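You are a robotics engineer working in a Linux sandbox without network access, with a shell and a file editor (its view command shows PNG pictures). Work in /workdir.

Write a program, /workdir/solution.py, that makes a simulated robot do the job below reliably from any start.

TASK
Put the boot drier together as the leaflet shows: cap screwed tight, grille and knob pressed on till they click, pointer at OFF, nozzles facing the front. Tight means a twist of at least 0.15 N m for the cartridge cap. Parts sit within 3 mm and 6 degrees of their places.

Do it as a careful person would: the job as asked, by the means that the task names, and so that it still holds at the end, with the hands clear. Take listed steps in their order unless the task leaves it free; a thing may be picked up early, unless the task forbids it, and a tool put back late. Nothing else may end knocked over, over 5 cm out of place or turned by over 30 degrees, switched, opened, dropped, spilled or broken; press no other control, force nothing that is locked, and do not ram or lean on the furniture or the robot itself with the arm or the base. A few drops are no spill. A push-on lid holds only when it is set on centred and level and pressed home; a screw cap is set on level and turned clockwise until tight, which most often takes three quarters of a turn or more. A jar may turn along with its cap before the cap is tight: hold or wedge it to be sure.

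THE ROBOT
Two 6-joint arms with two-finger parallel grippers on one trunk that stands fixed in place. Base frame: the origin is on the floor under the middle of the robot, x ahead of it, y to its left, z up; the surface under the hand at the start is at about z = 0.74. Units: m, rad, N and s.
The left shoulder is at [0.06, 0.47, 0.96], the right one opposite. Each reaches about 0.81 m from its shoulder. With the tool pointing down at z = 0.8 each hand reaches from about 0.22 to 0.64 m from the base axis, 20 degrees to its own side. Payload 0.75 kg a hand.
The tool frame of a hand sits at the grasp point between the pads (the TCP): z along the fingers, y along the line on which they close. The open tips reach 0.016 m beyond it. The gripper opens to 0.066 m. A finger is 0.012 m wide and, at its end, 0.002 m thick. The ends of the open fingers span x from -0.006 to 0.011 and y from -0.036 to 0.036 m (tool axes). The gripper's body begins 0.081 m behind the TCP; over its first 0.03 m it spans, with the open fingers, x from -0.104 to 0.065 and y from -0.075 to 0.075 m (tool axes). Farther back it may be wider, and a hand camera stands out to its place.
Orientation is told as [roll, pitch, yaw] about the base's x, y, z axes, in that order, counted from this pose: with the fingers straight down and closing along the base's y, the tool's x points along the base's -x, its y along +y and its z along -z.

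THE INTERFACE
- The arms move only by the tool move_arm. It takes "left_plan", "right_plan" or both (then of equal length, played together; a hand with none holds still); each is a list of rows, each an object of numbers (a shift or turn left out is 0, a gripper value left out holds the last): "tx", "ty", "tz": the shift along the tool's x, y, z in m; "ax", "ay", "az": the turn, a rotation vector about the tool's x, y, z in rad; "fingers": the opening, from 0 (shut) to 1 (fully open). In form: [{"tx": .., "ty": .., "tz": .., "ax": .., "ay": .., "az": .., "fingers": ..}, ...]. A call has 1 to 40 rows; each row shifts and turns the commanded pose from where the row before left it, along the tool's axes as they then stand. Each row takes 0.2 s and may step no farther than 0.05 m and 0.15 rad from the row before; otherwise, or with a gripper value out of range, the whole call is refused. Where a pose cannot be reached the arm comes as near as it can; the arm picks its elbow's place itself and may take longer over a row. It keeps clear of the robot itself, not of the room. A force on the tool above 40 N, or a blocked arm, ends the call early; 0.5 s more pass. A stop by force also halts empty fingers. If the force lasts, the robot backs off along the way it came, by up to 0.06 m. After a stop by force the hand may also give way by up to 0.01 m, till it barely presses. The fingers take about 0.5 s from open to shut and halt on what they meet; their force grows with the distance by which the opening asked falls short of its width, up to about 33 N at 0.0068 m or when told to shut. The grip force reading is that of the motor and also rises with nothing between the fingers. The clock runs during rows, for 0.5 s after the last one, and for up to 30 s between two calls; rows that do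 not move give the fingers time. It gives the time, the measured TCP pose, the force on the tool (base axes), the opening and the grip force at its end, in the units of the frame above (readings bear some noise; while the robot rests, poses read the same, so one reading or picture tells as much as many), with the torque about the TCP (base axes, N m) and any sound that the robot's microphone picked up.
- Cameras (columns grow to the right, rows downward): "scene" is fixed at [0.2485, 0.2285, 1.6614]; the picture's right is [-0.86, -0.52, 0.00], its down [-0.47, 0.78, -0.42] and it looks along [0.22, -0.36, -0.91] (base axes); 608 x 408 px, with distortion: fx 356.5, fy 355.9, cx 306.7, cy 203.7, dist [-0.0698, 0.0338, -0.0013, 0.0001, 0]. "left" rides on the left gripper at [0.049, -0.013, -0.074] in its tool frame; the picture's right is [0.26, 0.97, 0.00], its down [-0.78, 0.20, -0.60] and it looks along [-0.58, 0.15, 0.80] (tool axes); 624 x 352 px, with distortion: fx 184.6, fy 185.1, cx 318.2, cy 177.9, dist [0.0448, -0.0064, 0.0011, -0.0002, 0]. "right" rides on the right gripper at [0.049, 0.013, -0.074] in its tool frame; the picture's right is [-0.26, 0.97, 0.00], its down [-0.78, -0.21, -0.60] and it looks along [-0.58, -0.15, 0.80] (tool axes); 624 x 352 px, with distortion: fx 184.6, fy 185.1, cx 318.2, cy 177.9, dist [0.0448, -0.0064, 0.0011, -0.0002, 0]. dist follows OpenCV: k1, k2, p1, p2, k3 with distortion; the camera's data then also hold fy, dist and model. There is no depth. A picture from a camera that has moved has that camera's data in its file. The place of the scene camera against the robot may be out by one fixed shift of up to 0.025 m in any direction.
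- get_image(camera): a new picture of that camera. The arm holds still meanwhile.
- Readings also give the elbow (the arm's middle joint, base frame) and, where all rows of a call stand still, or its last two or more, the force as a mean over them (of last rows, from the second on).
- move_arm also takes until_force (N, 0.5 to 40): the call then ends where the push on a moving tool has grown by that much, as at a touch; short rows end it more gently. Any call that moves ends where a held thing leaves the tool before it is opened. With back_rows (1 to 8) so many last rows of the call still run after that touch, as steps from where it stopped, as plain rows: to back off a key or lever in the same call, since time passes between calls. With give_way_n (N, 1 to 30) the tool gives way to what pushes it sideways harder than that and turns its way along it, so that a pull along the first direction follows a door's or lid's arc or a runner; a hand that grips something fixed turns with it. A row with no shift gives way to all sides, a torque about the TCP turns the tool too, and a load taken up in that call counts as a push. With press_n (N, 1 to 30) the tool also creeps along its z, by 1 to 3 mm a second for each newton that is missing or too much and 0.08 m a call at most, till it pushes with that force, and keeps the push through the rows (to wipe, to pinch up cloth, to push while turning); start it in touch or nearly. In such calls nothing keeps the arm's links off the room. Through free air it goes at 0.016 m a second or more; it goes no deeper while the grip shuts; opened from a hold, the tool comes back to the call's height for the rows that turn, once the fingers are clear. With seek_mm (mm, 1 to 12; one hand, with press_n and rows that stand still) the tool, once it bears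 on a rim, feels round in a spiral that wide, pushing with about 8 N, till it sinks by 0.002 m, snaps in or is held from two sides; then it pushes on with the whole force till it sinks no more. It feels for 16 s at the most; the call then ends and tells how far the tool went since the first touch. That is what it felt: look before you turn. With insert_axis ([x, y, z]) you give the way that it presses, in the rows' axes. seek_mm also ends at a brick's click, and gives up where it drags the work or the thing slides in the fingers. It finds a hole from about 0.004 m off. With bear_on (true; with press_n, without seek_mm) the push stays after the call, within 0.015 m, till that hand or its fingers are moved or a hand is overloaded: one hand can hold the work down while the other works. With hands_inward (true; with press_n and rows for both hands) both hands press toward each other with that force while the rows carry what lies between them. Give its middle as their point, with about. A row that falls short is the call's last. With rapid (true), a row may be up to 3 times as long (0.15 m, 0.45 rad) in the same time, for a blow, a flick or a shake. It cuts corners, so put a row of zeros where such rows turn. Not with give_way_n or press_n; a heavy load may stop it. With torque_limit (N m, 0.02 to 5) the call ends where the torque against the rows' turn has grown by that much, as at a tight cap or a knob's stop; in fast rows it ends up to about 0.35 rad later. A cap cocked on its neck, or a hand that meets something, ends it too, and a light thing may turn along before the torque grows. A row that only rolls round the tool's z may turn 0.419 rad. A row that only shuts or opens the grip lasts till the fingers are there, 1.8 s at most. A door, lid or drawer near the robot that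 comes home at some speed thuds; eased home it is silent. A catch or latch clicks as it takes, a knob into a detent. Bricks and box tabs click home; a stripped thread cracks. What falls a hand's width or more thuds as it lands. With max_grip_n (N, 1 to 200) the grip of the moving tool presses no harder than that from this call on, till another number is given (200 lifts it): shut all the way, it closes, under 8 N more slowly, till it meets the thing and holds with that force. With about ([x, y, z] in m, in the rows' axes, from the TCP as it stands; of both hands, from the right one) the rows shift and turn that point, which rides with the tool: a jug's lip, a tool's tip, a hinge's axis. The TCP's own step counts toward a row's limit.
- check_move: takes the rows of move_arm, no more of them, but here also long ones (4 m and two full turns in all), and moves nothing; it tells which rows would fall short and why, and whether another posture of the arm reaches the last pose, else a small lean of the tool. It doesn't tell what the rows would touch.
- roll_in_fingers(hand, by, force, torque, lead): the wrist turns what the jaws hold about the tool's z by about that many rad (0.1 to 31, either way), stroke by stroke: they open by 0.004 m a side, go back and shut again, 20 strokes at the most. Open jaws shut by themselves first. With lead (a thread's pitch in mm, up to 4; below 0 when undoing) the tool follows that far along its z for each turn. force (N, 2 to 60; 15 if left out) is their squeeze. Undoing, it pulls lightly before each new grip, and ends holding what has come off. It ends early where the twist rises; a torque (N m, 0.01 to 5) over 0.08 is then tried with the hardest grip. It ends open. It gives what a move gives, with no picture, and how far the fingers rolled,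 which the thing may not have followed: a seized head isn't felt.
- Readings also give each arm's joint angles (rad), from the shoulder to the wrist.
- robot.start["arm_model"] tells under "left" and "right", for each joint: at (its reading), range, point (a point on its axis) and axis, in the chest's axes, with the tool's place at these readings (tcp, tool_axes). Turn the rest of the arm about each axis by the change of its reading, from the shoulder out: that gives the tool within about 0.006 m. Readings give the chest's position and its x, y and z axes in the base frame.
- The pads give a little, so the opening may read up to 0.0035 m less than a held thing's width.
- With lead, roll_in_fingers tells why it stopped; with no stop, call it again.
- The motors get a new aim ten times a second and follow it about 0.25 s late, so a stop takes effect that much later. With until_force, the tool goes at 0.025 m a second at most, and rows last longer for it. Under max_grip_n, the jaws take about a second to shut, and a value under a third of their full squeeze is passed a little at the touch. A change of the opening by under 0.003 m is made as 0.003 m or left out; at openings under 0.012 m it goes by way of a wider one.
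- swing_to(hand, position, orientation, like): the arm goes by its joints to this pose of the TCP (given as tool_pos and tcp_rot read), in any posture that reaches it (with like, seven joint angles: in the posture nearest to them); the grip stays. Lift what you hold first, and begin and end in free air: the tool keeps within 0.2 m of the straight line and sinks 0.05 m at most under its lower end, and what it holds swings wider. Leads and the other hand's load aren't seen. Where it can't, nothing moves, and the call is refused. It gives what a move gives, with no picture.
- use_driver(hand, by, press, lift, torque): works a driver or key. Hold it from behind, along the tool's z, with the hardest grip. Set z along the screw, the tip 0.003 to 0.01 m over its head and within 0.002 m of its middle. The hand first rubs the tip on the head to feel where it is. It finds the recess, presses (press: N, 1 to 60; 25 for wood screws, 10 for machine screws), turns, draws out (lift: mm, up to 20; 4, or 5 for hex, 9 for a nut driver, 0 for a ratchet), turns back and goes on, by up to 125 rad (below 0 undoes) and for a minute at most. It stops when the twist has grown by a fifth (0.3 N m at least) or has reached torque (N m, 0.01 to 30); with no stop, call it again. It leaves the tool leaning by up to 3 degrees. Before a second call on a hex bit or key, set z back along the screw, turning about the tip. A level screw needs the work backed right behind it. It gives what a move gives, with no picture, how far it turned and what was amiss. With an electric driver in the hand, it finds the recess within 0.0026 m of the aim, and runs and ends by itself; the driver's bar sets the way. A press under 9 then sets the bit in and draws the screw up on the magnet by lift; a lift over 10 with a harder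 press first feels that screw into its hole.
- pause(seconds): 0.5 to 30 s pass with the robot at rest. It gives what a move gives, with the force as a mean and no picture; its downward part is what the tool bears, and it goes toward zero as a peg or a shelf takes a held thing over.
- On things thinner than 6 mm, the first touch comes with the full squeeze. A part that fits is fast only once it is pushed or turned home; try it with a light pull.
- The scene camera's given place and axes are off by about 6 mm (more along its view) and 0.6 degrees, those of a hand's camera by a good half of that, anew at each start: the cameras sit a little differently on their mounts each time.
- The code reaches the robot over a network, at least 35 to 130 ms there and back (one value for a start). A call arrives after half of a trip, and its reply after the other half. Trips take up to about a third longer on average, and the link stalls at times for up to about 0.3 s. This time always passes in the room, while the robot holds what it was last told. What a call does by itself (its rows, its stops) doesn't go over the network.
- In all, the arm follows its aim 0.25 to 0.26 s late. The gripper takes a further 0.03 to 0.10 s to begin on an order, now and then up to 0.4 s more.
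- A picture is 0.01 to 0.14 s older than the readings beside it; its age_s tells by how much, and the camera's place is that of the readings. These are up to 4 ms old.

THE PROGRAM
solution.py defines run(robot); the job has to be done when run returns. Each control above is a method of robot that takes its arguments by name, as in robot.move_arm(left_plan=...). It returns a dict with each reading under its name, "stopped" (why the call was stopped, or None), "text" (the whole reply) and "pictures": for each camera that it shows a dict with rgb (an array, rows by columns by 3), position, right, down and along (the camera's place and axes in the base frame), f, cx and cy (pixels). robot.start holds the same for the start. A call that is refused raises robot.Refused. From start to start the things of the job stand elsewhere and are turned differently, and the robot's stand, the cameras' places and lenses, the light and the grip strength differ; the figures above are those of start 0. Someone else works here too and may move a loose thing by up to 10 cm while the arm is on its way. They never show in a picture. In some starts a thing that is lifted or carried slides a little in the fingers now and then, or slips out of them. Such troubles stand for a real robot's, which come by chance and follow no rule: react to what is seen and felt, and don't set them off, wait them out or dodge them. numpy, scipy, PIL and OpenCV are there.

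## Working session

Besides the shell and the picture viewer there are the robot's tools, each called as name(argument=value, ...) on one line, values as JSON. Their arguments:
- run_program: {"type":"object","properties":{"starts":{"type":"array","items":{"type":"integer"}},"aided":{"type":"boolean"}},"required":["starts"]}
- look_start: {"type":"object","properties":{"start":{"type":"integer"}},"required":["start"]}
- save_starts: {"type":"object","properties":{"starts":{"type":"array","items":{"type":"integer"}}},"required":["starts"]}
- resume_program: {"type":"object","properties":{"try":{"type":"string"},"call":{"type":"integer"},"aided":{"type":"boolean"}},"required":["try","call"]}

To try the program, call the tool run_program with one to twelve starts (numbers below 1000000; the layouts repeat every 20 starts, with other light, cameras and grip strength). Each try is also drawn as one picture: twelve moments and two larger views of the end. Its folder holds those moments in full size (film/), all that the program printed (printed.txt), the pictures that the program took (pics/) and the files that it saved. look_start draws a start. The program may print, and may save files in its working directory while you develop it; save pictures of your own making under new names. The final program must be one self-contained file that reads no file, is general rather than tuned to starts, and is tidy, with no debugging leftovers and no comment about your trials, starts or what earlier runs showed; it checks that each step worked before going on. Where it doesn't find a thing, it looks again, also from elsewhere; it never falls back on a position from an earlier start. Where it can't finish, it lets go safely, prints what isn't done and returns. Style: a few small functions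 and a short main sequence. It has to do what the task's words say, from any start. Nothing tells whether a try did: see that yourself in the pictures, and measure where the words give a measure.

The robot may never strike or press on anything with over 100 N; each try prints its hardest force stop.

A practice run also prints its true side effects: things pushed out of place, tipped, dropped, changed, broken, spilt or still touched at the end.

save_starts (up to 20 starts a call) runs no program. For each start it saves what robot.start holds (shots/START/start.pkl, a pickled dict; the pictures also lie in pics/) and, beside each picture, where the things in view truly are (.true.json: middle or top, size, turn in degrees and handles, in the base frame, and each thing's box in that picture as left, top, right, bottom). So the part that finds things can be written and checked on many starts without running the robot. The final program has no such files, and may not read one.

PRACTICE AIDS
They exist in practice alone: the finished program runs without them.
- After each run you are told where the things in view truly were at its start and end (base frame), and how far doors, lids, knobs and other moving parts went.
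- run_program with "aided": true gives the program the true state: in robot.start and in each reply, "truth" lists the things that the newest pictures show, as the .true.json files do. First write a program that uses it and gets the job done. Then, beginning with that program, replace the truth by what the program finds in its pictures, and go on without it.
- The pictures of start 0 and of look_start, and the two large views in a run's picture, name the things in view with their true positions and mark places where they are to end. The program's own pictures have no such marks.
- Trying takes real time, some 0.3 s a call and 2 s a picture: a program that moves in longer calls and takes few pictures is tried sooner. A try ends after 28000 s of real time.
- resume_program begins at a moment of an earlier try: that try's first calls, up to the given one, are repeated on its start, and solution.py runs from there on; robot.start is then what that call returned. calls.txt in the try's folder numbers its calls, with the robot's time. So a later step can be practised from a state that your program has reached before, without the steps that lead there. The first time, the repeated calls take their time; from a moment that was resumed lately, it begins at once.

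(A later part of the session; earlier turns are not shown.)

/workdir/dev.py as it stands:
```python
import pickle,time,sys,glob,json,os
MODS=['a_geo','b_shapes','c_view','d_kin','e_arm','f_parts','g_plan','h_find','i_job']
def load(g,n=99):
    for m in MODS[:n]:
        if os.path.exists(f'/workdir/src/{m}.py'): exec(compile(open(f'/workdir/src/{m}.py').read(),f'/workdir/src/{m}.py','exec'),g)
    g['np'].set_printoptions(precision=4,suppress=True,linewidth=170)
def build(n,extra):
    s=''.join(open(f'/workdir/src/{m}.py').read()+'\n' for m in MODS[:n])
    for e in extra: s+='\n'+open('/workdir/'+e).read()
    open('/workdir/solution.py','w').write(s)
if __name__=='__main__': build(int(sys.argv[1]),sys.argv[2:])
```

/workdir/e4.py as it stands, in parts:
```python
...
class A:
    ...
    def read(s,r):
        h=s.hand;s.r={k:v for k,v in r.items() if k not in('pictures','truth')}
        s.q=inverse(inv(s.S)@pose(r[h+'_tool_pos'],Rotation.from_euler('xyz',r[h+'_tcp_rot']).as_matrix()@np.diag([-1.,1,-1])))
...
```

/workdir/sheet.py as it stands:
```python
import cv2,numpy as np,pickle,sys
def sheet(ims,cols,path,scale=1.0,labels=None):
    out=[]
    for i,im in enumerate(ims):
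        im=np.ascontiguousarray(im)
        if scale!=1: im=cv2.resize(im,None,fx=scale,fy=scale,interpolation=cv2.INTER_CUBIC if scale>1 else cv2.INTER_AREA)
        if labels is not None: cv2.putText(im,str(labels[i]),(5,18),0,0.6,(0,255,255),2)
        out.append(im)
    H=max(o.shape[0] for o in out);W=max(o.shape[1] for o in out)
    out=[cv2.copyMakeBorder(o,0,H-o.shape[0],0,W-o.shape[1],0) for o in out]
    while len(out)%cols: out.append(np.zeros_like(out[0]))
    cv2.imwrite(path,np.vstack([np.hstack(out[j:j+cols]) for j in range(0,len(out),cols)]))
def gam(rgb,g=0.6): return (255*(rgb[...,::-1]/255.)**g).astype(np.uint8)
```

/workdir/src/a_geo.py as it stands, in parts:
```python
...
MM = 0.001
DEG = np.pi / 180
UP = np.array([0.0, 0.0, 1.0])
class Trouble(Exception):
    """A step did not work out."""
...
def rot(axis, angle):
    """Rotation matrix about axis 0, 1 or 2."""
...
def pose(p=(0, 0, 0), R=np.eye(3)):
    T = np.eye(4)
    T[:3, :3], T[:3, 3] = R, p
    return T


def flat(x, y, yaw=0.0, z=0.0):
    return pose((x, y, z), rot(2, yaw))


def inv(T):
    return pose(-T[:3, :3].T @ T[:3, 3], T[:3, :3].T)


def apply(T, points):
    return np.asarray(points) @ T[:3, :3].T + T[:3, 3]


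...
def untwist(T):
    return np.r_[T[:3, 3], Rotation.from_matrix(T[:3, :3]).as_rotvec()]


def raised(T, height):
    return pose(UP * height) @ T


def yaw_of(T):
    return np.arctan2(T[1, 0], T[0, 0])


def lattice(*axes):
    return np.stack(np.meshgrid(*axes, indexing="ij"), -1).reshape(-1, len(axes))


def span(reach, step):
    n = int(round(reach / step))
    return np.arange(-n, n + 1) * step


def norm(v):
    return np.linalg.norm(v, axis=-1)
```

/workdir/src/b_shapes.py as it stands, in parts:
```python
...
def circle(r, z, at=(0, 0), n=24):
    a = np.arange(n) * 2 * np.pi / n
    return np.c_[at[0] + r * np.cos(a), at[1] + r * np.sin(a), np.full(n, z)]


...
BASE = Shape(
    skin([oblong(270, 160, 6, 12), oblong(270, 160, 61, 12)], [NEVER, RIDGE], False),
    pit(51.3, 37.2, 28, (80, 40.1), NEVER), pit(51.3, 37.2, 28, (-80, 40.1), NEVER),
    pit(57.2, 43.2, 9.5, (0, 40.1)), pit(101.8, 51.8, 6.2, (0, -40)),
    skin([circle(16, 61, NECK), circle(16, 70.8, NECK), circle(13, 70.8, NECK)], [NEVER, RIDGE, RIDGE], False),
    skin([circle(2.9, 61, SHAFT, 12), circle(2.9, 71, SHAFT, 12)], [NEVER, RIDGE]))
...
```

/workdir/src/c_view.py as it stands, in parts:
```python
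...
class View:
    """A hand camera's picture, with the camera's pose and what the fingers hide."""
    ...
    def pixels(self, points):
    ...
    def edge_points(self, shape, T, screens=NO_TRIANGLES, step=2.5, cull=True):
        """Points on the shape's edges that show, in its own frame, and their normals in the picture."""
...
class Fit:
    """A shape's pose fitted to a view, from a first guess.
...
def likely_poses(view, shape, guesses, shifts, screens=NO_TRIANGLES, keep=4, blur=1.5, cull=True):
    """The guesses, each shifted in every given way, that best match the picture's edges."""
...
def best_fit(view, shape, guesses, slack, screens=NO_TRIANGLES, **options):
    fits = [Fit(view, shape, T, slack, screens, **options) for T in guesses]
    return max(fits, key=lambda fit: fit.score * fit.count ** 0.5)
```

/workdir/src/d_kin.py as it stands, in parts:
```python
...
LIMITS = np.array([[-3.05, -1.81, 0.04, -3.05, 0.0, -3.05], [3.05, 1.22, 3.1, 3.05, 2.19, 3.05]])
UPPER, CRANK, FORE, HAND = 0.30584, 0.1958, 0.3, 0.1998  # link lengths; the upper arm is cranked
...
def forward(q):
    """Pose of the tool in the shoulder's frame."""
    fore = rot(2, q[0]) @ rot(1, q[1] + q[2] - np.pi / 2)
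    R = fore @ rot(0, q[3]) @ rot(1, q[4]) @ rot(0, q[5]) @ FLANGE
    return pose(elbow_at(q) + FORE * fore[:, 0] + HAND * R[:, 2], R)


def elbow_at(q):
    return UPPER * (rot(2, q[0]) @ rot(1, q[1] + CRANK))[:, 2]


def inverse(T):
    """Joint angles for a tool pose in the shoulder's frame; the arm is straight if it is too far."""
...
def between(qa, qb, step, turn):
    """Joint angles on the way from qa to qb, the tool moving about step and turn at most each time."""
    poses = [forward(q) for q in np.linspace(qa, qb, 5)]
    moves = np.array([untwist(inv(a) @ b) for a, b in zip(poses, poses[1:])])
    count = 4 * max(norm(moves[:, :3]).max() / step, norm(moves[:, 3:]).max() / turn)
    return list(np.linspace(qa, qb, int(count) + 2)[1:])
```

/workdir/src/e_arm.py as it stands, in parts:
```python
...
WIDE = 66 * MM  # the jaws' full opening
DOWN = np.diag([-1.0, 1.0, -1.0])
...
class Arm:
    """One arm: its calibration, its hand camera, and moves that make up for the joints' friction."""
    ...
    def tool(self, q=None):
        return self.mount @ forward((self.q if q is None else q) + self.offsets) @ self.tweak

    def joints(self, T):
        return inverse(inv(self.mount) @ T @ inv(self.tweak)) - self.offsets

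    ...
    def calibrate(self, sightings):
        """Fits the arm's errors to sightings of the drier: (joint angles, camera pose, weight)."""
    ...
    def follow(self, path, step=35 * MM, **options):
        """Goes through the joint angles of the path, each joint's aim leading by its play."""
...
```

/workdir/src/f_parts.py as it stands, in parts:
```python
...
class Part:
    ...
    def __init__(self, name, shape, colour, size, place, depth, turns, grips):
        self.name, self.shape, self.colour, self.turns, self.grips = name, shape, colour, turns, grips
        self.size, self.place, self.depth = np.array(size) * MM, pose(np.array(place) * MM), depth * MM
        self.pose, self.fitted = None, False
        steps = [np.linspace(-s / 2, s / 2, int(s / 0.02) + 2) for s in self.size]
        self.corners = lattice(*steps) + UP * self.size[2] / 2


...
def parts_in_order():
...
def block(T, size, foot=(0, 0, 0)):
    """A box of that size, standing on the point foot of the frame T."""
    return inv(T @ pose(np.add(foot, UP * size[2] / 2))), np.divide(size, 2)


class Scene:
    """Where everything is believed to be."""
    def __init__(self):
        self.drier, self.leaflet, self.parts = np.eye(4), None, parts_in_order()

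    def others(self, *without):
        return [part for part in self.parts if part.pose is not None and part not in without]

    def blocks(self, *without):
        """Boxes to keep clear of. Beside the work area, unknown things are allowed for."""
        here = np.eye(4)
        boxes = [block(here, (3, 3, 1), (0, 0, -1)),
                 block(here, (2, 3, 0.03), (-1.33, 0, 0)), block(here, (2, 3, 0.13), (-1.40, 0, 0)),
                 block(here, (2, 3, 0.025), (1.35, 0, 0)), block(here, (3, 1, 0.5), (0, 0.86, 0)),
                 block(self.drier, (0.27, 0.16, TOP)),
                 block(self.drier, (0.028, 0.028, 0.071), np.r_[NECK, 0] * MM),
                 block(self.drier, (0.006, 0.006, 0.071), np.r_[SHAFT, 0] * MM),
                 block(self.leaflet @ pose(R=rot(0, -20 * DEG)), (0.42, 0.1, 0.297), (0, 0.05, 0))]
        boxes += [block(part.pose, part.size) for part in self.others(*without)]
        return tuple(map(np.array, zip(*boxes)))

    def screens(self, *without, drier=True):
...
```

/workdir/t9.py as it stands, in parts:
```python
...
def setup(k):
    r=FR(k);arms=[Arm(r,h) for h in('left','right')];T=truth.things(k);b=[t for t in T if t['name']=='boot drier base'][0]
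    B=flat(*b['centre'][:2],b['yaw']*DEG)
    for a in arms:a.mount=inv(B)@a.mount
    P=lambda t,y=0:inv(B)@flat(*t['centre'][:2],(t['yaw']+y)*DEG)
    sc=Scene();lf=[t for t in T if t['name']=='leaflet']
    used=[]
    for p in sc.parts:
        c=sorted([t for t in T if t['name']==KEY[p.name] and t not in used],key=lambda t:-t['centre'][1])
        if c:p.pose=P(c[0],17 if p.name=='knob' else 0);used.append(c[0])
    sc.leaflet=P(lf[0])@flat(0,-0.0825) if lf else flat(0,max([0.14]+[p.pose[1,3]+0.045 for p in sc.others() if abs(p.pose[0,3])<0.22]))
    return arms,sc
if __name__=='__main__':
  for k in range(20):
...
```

```bash
cd /workdir && cat > src/g_plan.py <<'EOF'

# ---------------------------------------------------------------- planning

TIP = np.array([2.0, 0, 13]) * MM  # where the fingers pinch, in the tool frame
LEANS = np.array([0, 8, -8, 15, -15, 22, -22, 28, -28, 35, -35, 42, 50]) * DEG  # positive: the camera's side is low
REACH = 0.582  # of the wrist from the shoulder, on the way
STANDOFF = 70 * MM
NO_POINTS = np.zeros((0, 3))


def cloud(*cuts):
    """Points on a solid that is given by its cuts (z, x0, x1, y0, y1), in mm."""
    points = []
    for a, b in zip(cuts, cuts[1:]):
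        for z, x0, x1, y0, y1 in np.linspace(a, b, int(abs(b[0] - a[0]) / 12) + 2):
            layer = lattice(*(np.linspace(u, v, int((v - u) / 12) + 2) for u, v in ((x0, x1), (y0, y1))), [z])
            points.append(layer[np.isin(layer[:, 0], (x0, x1)) | np.isin(layer[:, 1], (y0, y1)) | (z == cuts[0][0])])
    return np.concatenate(points) * MM


FINGER = cloud((16.7, -2.5, 7, 0, 3), (-30, -19, 17, 5, 17.5), (-55, -28, 21, 7, 22), (-77, -20, 14, 7, 26))
BODY = np.concatenate([
    cloud((-77, -26, 13, -75, 75), (-106, -26, 13, -75, 75)),
    cloud((-94, -92, -80, -22, 22), (-118, -104, -26, -22, 22), (-140, -80, -60, -22, 22)),
    cloud((-71, 48, 58, -24, 24), (-84, 14, 66, -24, 24), (-96, 14, 58, -24, 24)),
    cloud((-115, -28, 22, -20, 20), (-150, -32, 32, -32, 32), (-215, -36, 36, -36, 36))])


def gaps(points, blocks):
    """Each point's distance to the nearest of the boxes."""
    frames, halves = blocks
    middle = points.mean(0)
    near = norm(np.maximum(np.abs(frames[:, :3] @ np.r_[middle, 1]) - halves, 0)) < norm(points - middle).max() + 0.04
    beyond = np.abs(frames[near, :3, :3] @ points.T + frames[near, :3, 3:]) - halves[near, :, None]
    distance = np.sqrt((np.maximum(beyond, 0) ** 2).sum(1)) + np.minimum(beyond.max(1), 0)
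    return distance.min(0, initial=0.04)


def room(arm, q, blocks, opening, load=NO_POINTS):
    """How far the hand with its forearm, and the fingers with their load, are from the boxes."""
    T, finger = arm.tool(q), FINGER + [0, opening / 2, 0]
    forearm = np.linspace(apply(T, -UP * HAND), apply(arm.mount, elbow_at(q)), 10)
    return (min(gaps(apply(T, BODY), blocks).min(), gaps(forearm, (blocks[0], blocks[1] + 0.035)).min()),
            gaps(apply(T, np.concatenate([finger, finger * [1, -1, 1], load])), blocks).min())


def strain(q):
    """How awkward a posture is."""
    if q[2] < 0.6 or q[4] < 0.35 or abs(q[3]) > 1.4 or (q < LIMITS[0] + 0.08).any() or (q > LIMITS[1] - 0.08).any():
        return np.inf
    return 0.6 * max(0.0, (0.95 - q[2]) / 0.35) ** 2 + max(0.0, 0.8 - q[4]) + 0.3 * max(0.0, abs(q[5]) - 2)


def backed(T, distance=STANDOFF):
    return T @ pose(-UP * distance)


def lifted(q, rise):
    """The posture with the hand higher, drawn in as far as the arm's reach needs."""
    T = forward(q)
    wrist = T[:3, 3] - HAND * T[:3, 2]
    z = min(wrist[2] + rise, 0.45)
    reach = max(REACH, norm(wrist) - 0.1 * rise)
    share = min(1.0, np.sqrt(reach ** 2 - z ** 2) / norm(wrist[:2]))
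    return inverse(pose(np.r_[wrist[:2] * share, z] - wrist) @ T)


def route(arm, start, end, blocks, opening, load=NO_POINTS):
    """A path between two postures that keeps clear of the boxes, or None."""
    def corners(q):
        return apply(arm.tool(q), np.array([[0, 0, 0.015], [-0.1, 0, -0.1], [0.06, 0, -0.08]]))

    def clear(qa, qb):
        for q in between(qa, qb, 15 * MM, 0.1):
            needed = np.min([gap + 0.1 * norm(corners(q) - at).max() for gap, at in ends], 0).clip(None, 20 * MM)
            if q[4] < 0.2 or (room(arm, q, blocks, opening, load) < needed).any():
                return False
        return True

    def vias(q):
        found = [(0, q)]
        for rise in (0.03, 0.06, 0.1, 0.15, 0.2, 0.25, 0.3):
            if clear(q, lifted(q, rise)):
                found.append((rise, lifted(q, rise)))
        return found

    ends = [(np.minimum(gap, 0.5 * gap) - 3 * MM, corners(q)) for q in (start, end)
            for gap in [np.array(room(arm, q, blocks, opening, load))]]
    if clear(start, end):
        return [end]
    pairs = sorted(itertools.product(vias(start), vias(end)), key=lambda pair: pair[0][0] + pair[1][0])
    for (_, up), (_, down) in pairs:
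        if clear(up, down):
            return [up, down, end]
    for (_, up), (_, down) in pairs[::-1][:8]:
        middle = (up + down) / 2 * [1, 0, 0, 0, 0, 1] + [0, -0.4, 1.6, 0, 1.9, 0]
        if clear(up, middle) and clear(middle, down):
            return [up, middle, down, end]


class Grip:
    """A way to hold a part: the tool's pose in the part's frame."""

    def __init__(self, angle, width, height, aside, lean):
        self.angle, self.width, self.height, self.aside, self.lean = angle, width, height, aside, lean
        self.open = min(width + 16 * MM, WIDE)
        self.pose = flat(0, 0, angle * DEG) @ pose((aside, 0, height), rot(1, -lean) @ DOWN) @ pose(-TIP)
        self.cost = (lean / 0.55) ** 2 + (aside / 0.03) ** 2 + (width > 0.055)


def grips_for(part):
    """All ways to hold the part, the plainest first."""
    itself = tuple(np.array([x]) for x in block(np.eye(4), part.size))
    grips = [Grip(angle + flip, width * MM, height * MM, most * share * MM, lean)
             for angle, width, height, most in part.grips for flip in (0, 180)
             for share in ((0, 0.5, -0.5, 1, -1) if most else (0,)) for lean in LEANS]
    return sorted((grip for grip in grips if gaps(apply(grip.pose, BODY), itself).min() > 6 * MM),
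                  key=lambda grip: grip.cost)


class Carry:
    """One move of a part: which arm, how it holds it, and the part's pose at the end."""

    def __init__(self, cost=np.inf, arm=None, grip=None, goal=None):
        self.cost, self.arm, self.grip, self.goal = cost, arm, grip, goal


class Planner:
    """Finds ways to move one part among the rest."""

    def __init__(self, arms, scene, part, *ignored):
        self.arms, self.scene, self.part = arms, scene, part
        self.blocks, self.grips, self.known = scene.blocks(part, *ignored), grips_for(part), {}

    def rate(self, arm, T, opening, rise):
        """How awkward it is to take or leave the part with the tool at T."""
        key = arm.hand, opening, rise, np.rint(T * 1e5).astype(int).tobytes()
        if key not in self.known:
            postures = [arm.joints(P) for P in (T, backed(T), raised(T, rise), backed(T, STANDOFF / 2))]
            cost, tight = max(map(strain, postures)), 0
            for q in postures:
                if cost < np.inf:
                    body, fingers = room(arm, q, self.blocks, opening)
                    cost = cost if body > 5 * MM and fingers > -1 * MM else np.inf
                    tight = max(tight, 1 - body / 0.03, 0.7 - fingers / 0.008 if rise < 0.03 else 0)
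            self.known[key] = cost + 2 * tight ** 2
        return self.known[key]

    def taking(self, arm, grip, start):
        return self.rate(arm, start @ grip.pose, grip.open, 20 * MM)

    def leaving(self, arm, grip, goal):
        """The cost of the best of the turns at which the part looks the same, and its pose."""
        turns = [goal @ flat(0, 0, 2 * np.pi * k / self.part.turns) for k in range(self.part.turns)]
        return min(((self.rate(arm, T @ grip.pose, grip.width + 8 * MM, self.part.depth + 25 * MM), T)
                    for T in turns), key=lambda pair: pair[0])

    def passable(self, carry, start):
        ends = (raised(start, 20 * MM), raised(carry.goal, self.part.depth + 25 * MM))
        return route(carry.arm, *(carry.arm.joints(T @ carry.grip.pose) for T in ends), self.blocks,
                     carry.grip.width, apply(inv(carry.grip.pose), self.part.corners))

    def direct(self, start, goal, most=np.inf, choices=None):
        """The best single carry from start to goal that costs less than most."""
        best = Carry(most)
        for grip, arm in choices or itertools.product(self.grips, self.arms):
            cost = grip.cost + (self.taking(arm, grip, start) if grip.cost < best.cost else 0)
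            if cost < best.cost:
                more, T = self.leaving(arm, grip, goal)
                if cost + more < best.cost and self.passable(Carry(0, arm, grip, T), start):
                    best = Carry(cost + more, arm, grip, T)
        return best if best.arm else Carry()

    def spots(self):
        """Free places on the bench, the roomiest first."""
        known = np.array([part.pose[:3, 3] for part in self.scene.others()] + [self.part.found])
        points = lattice(span(0.3, 0.02), np.arange(known[:, 1].min(), 0.16, 0.02), [0.0])
        frames, halves = self.blocks
        beyond = np.abs(frames[1:, :2, :3] @ points.T + frames[1:, :2, 3:]) - halves[1:, :2, None]
        free = norm(np.maximum(beyond, 0).transpose(0, 2, 1))[halves[1:, 0] != 0.21].min(0)
        free = np.minimum(free, -apply(inv(self.scene.leaflet), points)[:, 1])
        spots = []
        while free.max() > self.part.size[1] / 2 + 15 * MM and len(spots) < 12:
            spots.append(points[free.argmax()])
            free[norm(points - spots[-1]) < 0.05] = 0
        return spots

    def best_few(self, rate):
        rated = [(grip.cost + rate(arm, grip), k, arm) for k, grip in enumerate(self.grips) for arm in self.arms]
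        return [(self.grips[k], arm) for cost, k, arm in sorted(rated, key=lambda r: r[0])[:16] if cost < np.inf]

    def stopover(self, start, goal, most):
        """The first of two carries by way of a free place, if both cost less than most."""
        firsts = self.best_few(lambda arm, grip: self.taking(arm, grip, start))
        seconds = self.best_few(lambda arm, grip: self.leaving(arm, grip, goal)[0])
        best = Carry(most)
        yaws = np.arange(0, 360 / self.part.turns, 22.5) * DEG
        for spot, yaw in itertools.product(self.spots() if firsts and seconds else [], yaws):
            T = flat(*spot[:2], yaw)
            if gaps(apply(raised(T, 0.02), self.part.corners), self.blocks).min() > 12 * MM:
                second = self.direct(T, goal, best.cost, seconds)
                first = self.direct(start, T, best.cost - second.cost, firsts) if second.arm else Carry()
                if first.arm:
                    best = Carry(first.cost + second.cost, first.arm, first.grip, first.goal)
        return best if best.arm else Carry()
EOF
sed -i 's/        self.pose, self.fitted = None, False/        self.pose, self.found, self.fitted = None, None, False/' src/f_parts.py
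python3 - <<'EOF'
s=open('/workdir/t9.py').read()
s=s[:s.index("if __name__")]+'''
def show(c): return '%s%+3d%s%s %3.1f'%(c.arm.hand[0],round(c.grip.lean/DEG),'*' if c.grip.aside else ' ','x' if c.grip.angle%180==90 else ' ',c.cost) if c.arm else 'NONE      '
if __name__=='__main__':
  for k in map(int,sys.argv[1:]) if sys.argv[1:] else range(20):
    arms,sc=setup(k);s='%2d '%k;t=time.time();more=''
    for p in sc.parts:
        if p.pose is None:s+='   ---    | ';p.pose=p.place;continue
        p.found=p.pose[:3,3];pl=Planner(arms,sc,p);c=pl.direct(p.pose,p.place);s+=show(c)+'| '
        if c.cost>2.5:
            t1=time.time();c2=pl.stopover(p.pose,p.place,c.cost);more+='\\n       %s via %s %s %.1fs'%(p.name,show(c2),c2.arm and c2.goal[:2,3],time.time()-t1)
        p.pose=p.place
    print(s,'%.1f'%(time.time()-t),more,flush=True)
'''
open('/workdir/t9.py','w').write(s)
EOF
echo "   filter      grille      cartridge   cap         catcher     knob        ductL       ductR       brace       nozL        nozR"; timeout 550 python3 t9.py
```

```text
   filter      grille      cartridge   cap         catcher     knob        ductL       ductR       brace       nozL        nozR
 0 l-22*  1.4| NONE      | l +8   0.2| l -8   0.6| r -8   0.2| r -8   0.1| l+15   0.4| r +8 x 0.1| r+22*  2.5| l+22 x 0.8| r+15 x 1.4|  8.2 
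       grille via NONE       None 3.0s
       brace via NONE       None 1.2s
 1 l-28*  1.1| l +0*  1.5|    ---    | l -8   0.1| r +8   0.2| r -8   0.1| l +0   0.0| r +8   0.2| l +8   1.4| l +8 x 0.2| r+15 x 0.5|  3.7 
 2 NONE      | l -8*  0.6| l -8   0.1| l +0   0.1| r -8*  0.4| r -8   0.3| l +8 x 0.1| r +0   0.0| r +8*  0.6| l -8 x 0.6| r +0 x 0.1|  3.7 
       filter via NONE       None 0.2s
 3 l-22 x 1.6| NONE      | l -8   0.2| l -8   0.1| r +8   0.5| r -8   0.1| l-28 x 1.2| r+28   0.8| r+22*  2.2| l+15 x 0.8| r-15 x 0.3|  4.7 
       grille via NONE       None 0.1s
 4 l+15*  0.7| l -8*  0.7| l -8   0.1| l +8   0.2| r +8   0.1| r -8   0.1| l +8   0.1| r +8   0.2| l-15*  1.4| l -8 x 0.2| NONE      |  15.1 
       shoe nozzle via r +8 x 0.4 [0.24   0.0167] 10.5s
 5 l-15*  0.5| l+15*  1.2| l -8   0.1| l +0   0.0| r +8   0.2| r -8   0.1| l+15 x 0.4| r+15   0.3| l+22   1.7| l +8 x 0.3| r+15 x 0.5|  4.8 
 6 l -8   0.2| l-15*  0.8| l +8 x 0.2| l-15   0.4| r -8   0.4| r -8 x 0.1| l +0   0.0| r +8   0.2| l +8   0.6| l -8 x 0.1| r +8 x 0.1|  4.4 
 7 r+22*  0.6| NONE      | l +8   0.1| l +8   0.1| r -8   0.2| r -8   0.1| l+35 x 1.7| r +8 x 0.1| r-22   1.1| NONE      | r +8 x 0.2|  13.4 
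       grille via l +0   0.8 [-0.16   -0.1502] 2.5s
       shoe nozzle via l-15 x 3.5 [-0.18   -0.0433] 6.5s
 8 l-15   0.4| l -8*  0.9| l +0   0.0| l +0   0.0| r +0   0.2| r -8   0.2| r+22   0.7| r +0   0.0| r -8   0.5| l +8 x 0.3| r +8 x 0.3|  4.3 
 9 l-15   0.3| l -8*  0.6| l+15   0.2| l +0   0.0| r+22*  1.1| r +8   0.1| l+35   1.7| r-35 x 1.4| l+15*  1.6| l +8 x 0.2| NONE      |  12.3 
       shoe nozzle via r+15 x 2.0 [0.3    0.0167] 8.3s
10 l -8   0.3| l +0   0.4| l+15   0.2| l -8   0.1| r+15   0.5| r -8   0.1| l +0 x 0.0| r+15 x 0.5| l +0   0.2| l +0 x 1.1| r-22 x 2.0|  4.3 
11 l +0*  1.1| l +0*  1.1| l +0   0.0| l +0 x 0.0| r+15   0.5| r +0   0.0| l +0   0.0| r+50 x 3.0| l -8   0.7| l +8 x 0.4| r+22 x 1.0|  11.0 
       air duct via l+22   2.2 [ 0.18   -0.1399] 7.9s
12 l +0   0.3| l +0   0.5| l -8   0.1| l +0   0.1| r -8   0.3| r -8   0.1| l +0   0.0| r +8   0.2| l +0   0.3| l+15 x 0.6| r+15 x 0.7|  2.9 
13 l+22*  1.0| l-22*  1.6| l+15   0.4| l +0   0.0| r +0   0.3| r -8   0.1| l+22   0.6| r+15 x 0.2| r+22   1.4| l+15 x 0.6| r +8 x 0.6|  3.5 
14 l-22*  0.6| l-15*  1.6| l +0   0.0| l -8   0.1| r -8   0.1| r -8   0.2| l-15   0.4| r +0   0.0| r -8   0.7| NONE      | r +0 x 1.3|  11.5 
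       shoe nozzle via l +0 x 0.6 [-0.24    0.0167] 7.7s
15 r+15   0.5| NONE      | l +8   0.2| l-15   0.3| r +0   0.0| r -8   0.2| l-28   1.0| r+15 x 0.3| r-15*  1.4| NONE      | r +8 x 0.1|  19.6 
       grille via l-15   1.2 [-0.14   -0.1351] 10.6s
       shoe nozzle via l +0 x 2.2 [-0.28    0.1167] 5.2s
16 l-15   0.4| l -8*  0.6| l -8   0.1| l +0   0.0| r -8   0.1| r -8   0.2| l +0 x 0.1| r+15   0.2| r +8   0.5| l -8 x 0.7| r +0 x 0.3|  3.7 
17 l-28*  1.3| l+28*  2.1| l+22 x 0.7| l -8   0.1| r -8*  0.6| r +0   0.0| l+35   1.3| r +8 x 0.1| r-22*  1.7| l+22 x 1.1| r-22 x 2.0|  4.8 
18 l +8*  0.3| l +8*  0.6| r+28   0.9| l +0   0.0| r -8*  0.4| r -8   0.3| l-22 x 0.5| r +8 x 0.1| l+15*  1.3| l +8 x 0.1| NONE      |  5.4 
       shoe nozzle via NONE       None 0.0s
19 r-28*  1.3| l-28*  2.2| l+35   2.4| l +0   0.0| r -8   0.2| r -8   0.1| l+22   0.7| r+22   0.5| r-28*  3.6| l+28 x 1.0| r+15 x 0.9|  5.9 
       brace via l +0   2.5 [-0.16   -0.1486] 2.6s
```

```bash
cd /workdir && python3 - <<'EOF'
s=open('src/f_parts.py').read()
s=s.replace("""        self.drier, self.leaflet, self.parts = np.eye(4), None, parts_in_order()
""","""        self.drier, self.leaflet, self.parts = np.eye(4), flat(0, 0.13), parts_in_order()
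        self.surveyed = False
""")
s=s.replace("""        return tuple(map(np.array, zip(*boxes)))
""","""        if not self.surveyed:
            boxes.append(block(here, (3, 3, 0.165)))
        return tuple(map(np.array, zip(*boxes)))
""")
open('src/f_parts.py','w').write(s)
s=open('t9.py').read()
s=s.replace("sc=Scene();","sc=Scene();sc.surveyed=True;")
open('t9.py','w').write(s)
EOF
cat > src/h_find.py <<'EOF'

# ---------------------------------------------------------------- finding the drier

LOOSE = [20 * MM] * 3 + [0.1] * 3


def facing(x, y, yaw, lean, height=0.24):
    """A tool pose at that height from which the point x, y of the bench is in good view.

    At yaw 0 the camera looks to the back; angles are in degrees.
    """
    R = rot(2, (90 + yaw) * DEG) @ rot(1, -lean * DEG) @ DOWN
    return pose(np.array([x, y, 0]) + R[:, 2] * height / R[2, 2], R)


def search_drier(view, around, reach, turn):
    """The drier's best fit within so much of a pose; None if it is not in view."""
    guesses = [around @ flat(0, 0, yaw) for yaw in span(turn, 4 * DEG)]
    shifts = lattice(span(reach, 5 * MM), span(reach, 5 * MM), span(15 * MM, 15 * MM))
    likely = likely_poses(view, BASE, guesses, shifts, keep=6, blur=2.5, cull=reach < 0.06)
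    fit = best_fit(view, BASE, likely, LOOSE, reaches=(8, 6, 4, 3, 2, 2))
    return fit if fit.score > 0.5 and fit.count > 120 else None


def first_sight(arm):
    """Looks for the drier ahead of the robot, and moves the arm's frame onto it."""
    for x, y, turn in ((0.42, 0, 12), (0.34, 0, 12), (0.5, 0, 24), (0.42, 0.12, 44), (0.42, -0.12, 44)):
        ahead = flat(x, y, -90 * DEG)
        arm.follow([arm.joints(ahead @ facing(-0.13 * arm.side, -0.01, -10 * arm.side, 5, 0.33))])
        picture = arm.picture()
        fit = search_drier(arm.view(picture), ahead, 0.13, turn * DEG)
        if fit:
            camera = inv(fit.pose) @ arm.view(picture).camera
            arm.mount = inv(flat(*fit.pose[:2, 3], yaw_of(fit.pose))) @ arm.mount
            return picture, (arm.q, camera, fit.weight)
    raise Trouble("the drier's base is not to be seen")


def tour(arm):
    """Calibrates the arm on the drier while it takes pictures of its side of the bench."""
    picture, sighting = first_sight(arm)
    shots, sightings = [(picture, arm.q)], [sighting]
    arm.calibrate(sightings)
    for x, y, yaw, lean in ((0.1, -0.1, 0, -5), (0.2, -0.05, 40, 0), (0.2, 0.03, 90, 5), (0.03, 0.13, 55, 18),
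                            (0.18, 0.14, 0, 8), (0.15, 0.02, -60, -10)):
        T = facing(-x * arm.side, y, -yaw * arm.side, lean)
        q = lifted(arm.joints(T), 0)
        arm.follow([q])
        shots.append((arm.picture(), arm.q))
        view = arm.view(*shots[-1])
        fit = search_drier(view, np.eye(4), 0.04, 4 * DEG)
        if fit:
            sightings.append((arm.q, inv(fit.pose) @ view.camera, fit.weight))
            arm.calibrate(sightings)
    sightings = []
    for picture, q in shots:
        view = arm.view(picture, q)
        fit = Fit(view, BASE, np.eye(4), LOOSE, reaches=(5, 3, 2, 2))
        if fit.score > 0.6 and fit.count > 120:
            sightings.append((q, inv(fit.pose) @ view.camera, fit.weight))
    arm.calibrate(sightings)
    arm.sightings = sightings
    return [arm.view(*shot) for shot in shots]


def park(arm):
    arm.follow([np.array([-0.25 * arm.side, -0.55, 1.75, 0, 1.85, -0.25 * arm.side])])
EOF
python3 - <<'EOF'
s=open('/workdir/src/g_plan.py').read()
s=s.replace("    reach = max(REACH, norm(wrist) - 0.1 * rise)\n","    reach = np.clip(norm(wrist) - 0.1 * rise, REACH, REACH + 0.01)\n")
open('/workdir/src/g_plan.py','w').write(s)
EOF
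cat > e8.py <<'EOF'
import pickle,time
def run(robot):
    np.set_printoptions(precision=1,suppress=True,linewidth=170)
    arms=[Arm(robot,h) for h in('left','right')];V=[]
    for a in arms:park(a)
    for a in arms:
        t=time.process_time();vs=tour(a);park(a);V+=[(a.hand,v.picture,v.camera,v.fingers) for v in vs]
        e=np.array([untwist(a.tool(q)@a.eye@inv(C)) for q,C,w in a.sightings])*([1000]*3+[57.3]*3)
        print(a.hand,len(e),np.abs(e).max(0),'%.0fs'%(time.process_time()-t))
    for a in arms:a.robot=None;a.reply=None
    pickle.dump((V,[a.__dict__ for a in arms]),open('survey.pkl','wb'))
EOF
python3 dev.py 8 e8.py
```

```text
(no output)
```

run_program(starts=[20,21], aided=true)

```text
start 20: the program ran to its end; ended at 62 s after 32 calls; force stops 0; side effects: none; picture: runs/010_start20/film.png
truly, at the start (base frame, m): boot drier base middle [0.446, -0.02, 0.775], turned -89.0 degrees; pleated air filter middle [0.321, 0.188, 0.75], turned -82.0 degrees; scent cartridge middle [0.594, 0.187, 0.765], turned -43.0 degrees; drip catcher middle [0.43, -0.224, 0.749], turned -165.0 degrees; air duct middle [0.399, 0.251, 0.819], turned -130.0 degrees; shoe nozzle middle [0.507, 0.172, 0.774], turned -148.0 degrees; air duct middle [0.556, -0.335, 0.819], turned -178.0 degrees; shoe nozzle middle [0.519, -0.211, 0.774], turned -92.0 degrees; duct brace middle [0.587, -0.104, 0.747], turned -94.0 degrees; filter grille middle [0.418, 0.17, 0.747], turned -90.0 degrees; cartridge cap middle [0.577, 0.133, 0.753], turned -90.0 degrees; timer knob middle [0.338, -0.263, 0.75], turned -142.0 degrees; green lace strap middle [0.345, 0.337, 0.757], turned -90.0 degrees; white lace strap middle [0.385, 0.337, 0.757], turned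 -90.0 degrees; red lace strap middle [0.425, 0.337, 0.757], turned -90.0 degrees; red polish tin middle [0.335, -0.415, 0.748], turned -90.0 degrees
truly, at the end (base frame, m): boot drier base middle [0.446, -0.02, 0.775], turned -89.0 degrees; pleated air filter middle [0.321, 0.188, 0.75], turned -82.0 degrees; scent cartridge middle [0.594, 0.187, 0.765], turned -43.0 degrees; drip catcher middle [0.43, -0.224, 0.749], turned -165.0 degrees; air duct middle [0.399, 0.251, 0.819], turned -130.0 degrees; shoe nozzle middle [0.507, 0.172, 0.774], turned -148.0 degrees; air duct middle [0.556, -0.335, 0.819], turned -178.0 degrees; shoe nozzle middle [0.519, -0.211, 0.774], turned -92.0 degrees; duct brace middle [0.587, -0.104, 0.747], turned -94.0 degrees; filter grille middle [0.418, 0.17, 0.747], turned -90.0 degrees; cartridge cap middle [0.577, 0.133, 0.753], turned -90.0 degrees; timer knob middle [0.338, -0.263, 0.75], turned -142.0 degrees; tongue of the washed left trainer middle [0.462, 0.452, 0.828], turned to -0.0 degrees (shut 0.0, open 50.0); red polish tin middle [0.335, -0.415, 0.748], turned -90.0 degrees; green lace strap middle [0.345, 0.337, 0.757], turned -90.0 degrees; white lace strap middle [0.385, 0.337, 0.757], turned -90.0 degrees
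truly, parts that move: tongue of the washed left trainer turns from 0 (shut) to 50 (open) degrees: -0 at the start, -0 to -0 on the way, -0 at the end
left 6 [0.5 1.2 1.2 0.4 0.4 0.1] 5s
right 6 [1.3 2.2 1.8 2.5 1.3 0.4] 5s

start 21: the program ran to its end; ended at 63 s after 32 calls; force stops 0; side effects: none; picture: runs/010_start21/film.png
truly, at the start (base frame, m): boot drier base middle [0.37, 0.055, 0.775], turned -89.0 degrees; pleated air filter middle [0.234, 0.344, 0.75], turned 92.0 degrees; scent cartridge middle [0.543, 0.34, 0.765], turned -81.0 degrees; drip catcher middle [0.331, -0.175, 0.749], turned 108.0 degrees; air duct middle [0.336, 0.347, 0.819], turned -177.0 degrees; shoe nozzle middle [0.394, 0.247, 0.774], turned 135.0 degrees; air duct middle [0.508, -0.201, 0.819], turned -139.0 degrees; shoe nozzle middle [0.414, -0.163, 0.774], turned -84.0 degrees; duct brace middle [0.237, 0.164, 0.747], turned -87.0 degrees; filter grille middle [0.309, 0.254, 0.747], turned -76.0 degrees; cartridge cap middle [0.446, 0.335, 0.753], turned 159.0 degrees; timer knob middle [0.219, -0.152, 0.75], turned -174.0 degrees; suede brush middle [0.318, -0.315, 0.749], turned -90.0 degrees; spare laces middle [0.395, -0.315, 0.748], turned -90.0 degrees; red polish tin middle [0.235, -0.315, 0.748], turned -90.0 degrees; leaflet middle [0.59, 0.089, 0.88], turned -85.0 degrees
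truly, at the end (base frame, m): boot drier base middle [0.37, 0.055, 0.775], turned -89.0 degrees; pleated air filter middle [0.234, 0.344, 0.75], turned 92.0 degrees; scent cartridge middle [0.543, 0.34, 0.765], turned -81.0 degrees; drip catcher middle [0.331, -0.175, 0.749], turned 108.0 degrees; air duct middle [0.336, 0.347, 0.819], turned -177.0 degrees; shoe nozzle middle [0.394, 0.247, 0.774], turned 135.0 degrees; air duct middle [0.508, -0.201, 0.819], turned -139.0 degrees; shoe nozzle middle [0.414, -0.163, 0.774], turned -84.0 degrees; duct brace middle [0.237, 0.164, 0.747], turned -87.0 degrees; filter grille middle [0.309, 0.254, 0.747], turned -76.0 degrees; cartridge cap middle [0.446, 0.335, 0.753], turned 159.0 degrees; timer knob middle [0.219, -0.152, 0.75], turned -174.0 degrees; tongue of the washed left trainer middle [0.361, 0.552, 0.828], turned to -0.0 degrees (shut 0.0, open 50.0); green lace strap middle [0.245, 0.437, 0.757], turned -90.0 degrees; white lace strap middle [0.285, 0.437, 0.757], turned -90.0 degrees; red lace strap middle [0.325, 0.437, 0.757], turned -90.0 degrees
truly, parts that move: tongue of the washed left trainer turns from 0 (shut) to 50 (open) degrees: -0 at the start, -0 to -0 on the way, -0 at the end; brown box left front ear turns from 90 (shut) to 0 (open) degrees: -0 at the start, -0 to -0 on the way, -0 at the end; brown box left side turns from 90 (shut) to 0 (open) degrees: 0 at the start, 0 to 0 on the way, 0 at the end
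left 6 [0.9 1.8 2.3 0.7 0.5 0.7] 5s
right 6 [1.4 3.6 1.2 4.7 1.4 0.1] 5s
```

```bash
cd /workdir && cat > t11.py <<'EOF'
from dev import *
load(globals(),8)
from sheet import *
V,A=pickle.load(open(sys.argv[1]+'/survey.pkl','rb'))
ims=[]
for h,p,C,F in V:
    v=View(p,C,F);im=gam(p['rgb'],0.8).copy();f=Fit(v,BASE,np.eye(4),LOOSE,reaches=(5,3,2,2));P,n=v.edge_points(BASE,np.eye(4))
    for u in v.pixels(P):cv2.circle(im,tuple(np.rint(u).astype(int).tolist()),0,(0,0,255))
    cv2.putText(im,'%s %.2f %d'%(h,f.score,f.count),(5,340),0,0.6,(0,255,255),2);ims.append(im)
sheet(ims,4,'v/a.png',0.78)
EOF
python3 t11.py runs/010_start21
```

```text
(no output)
```

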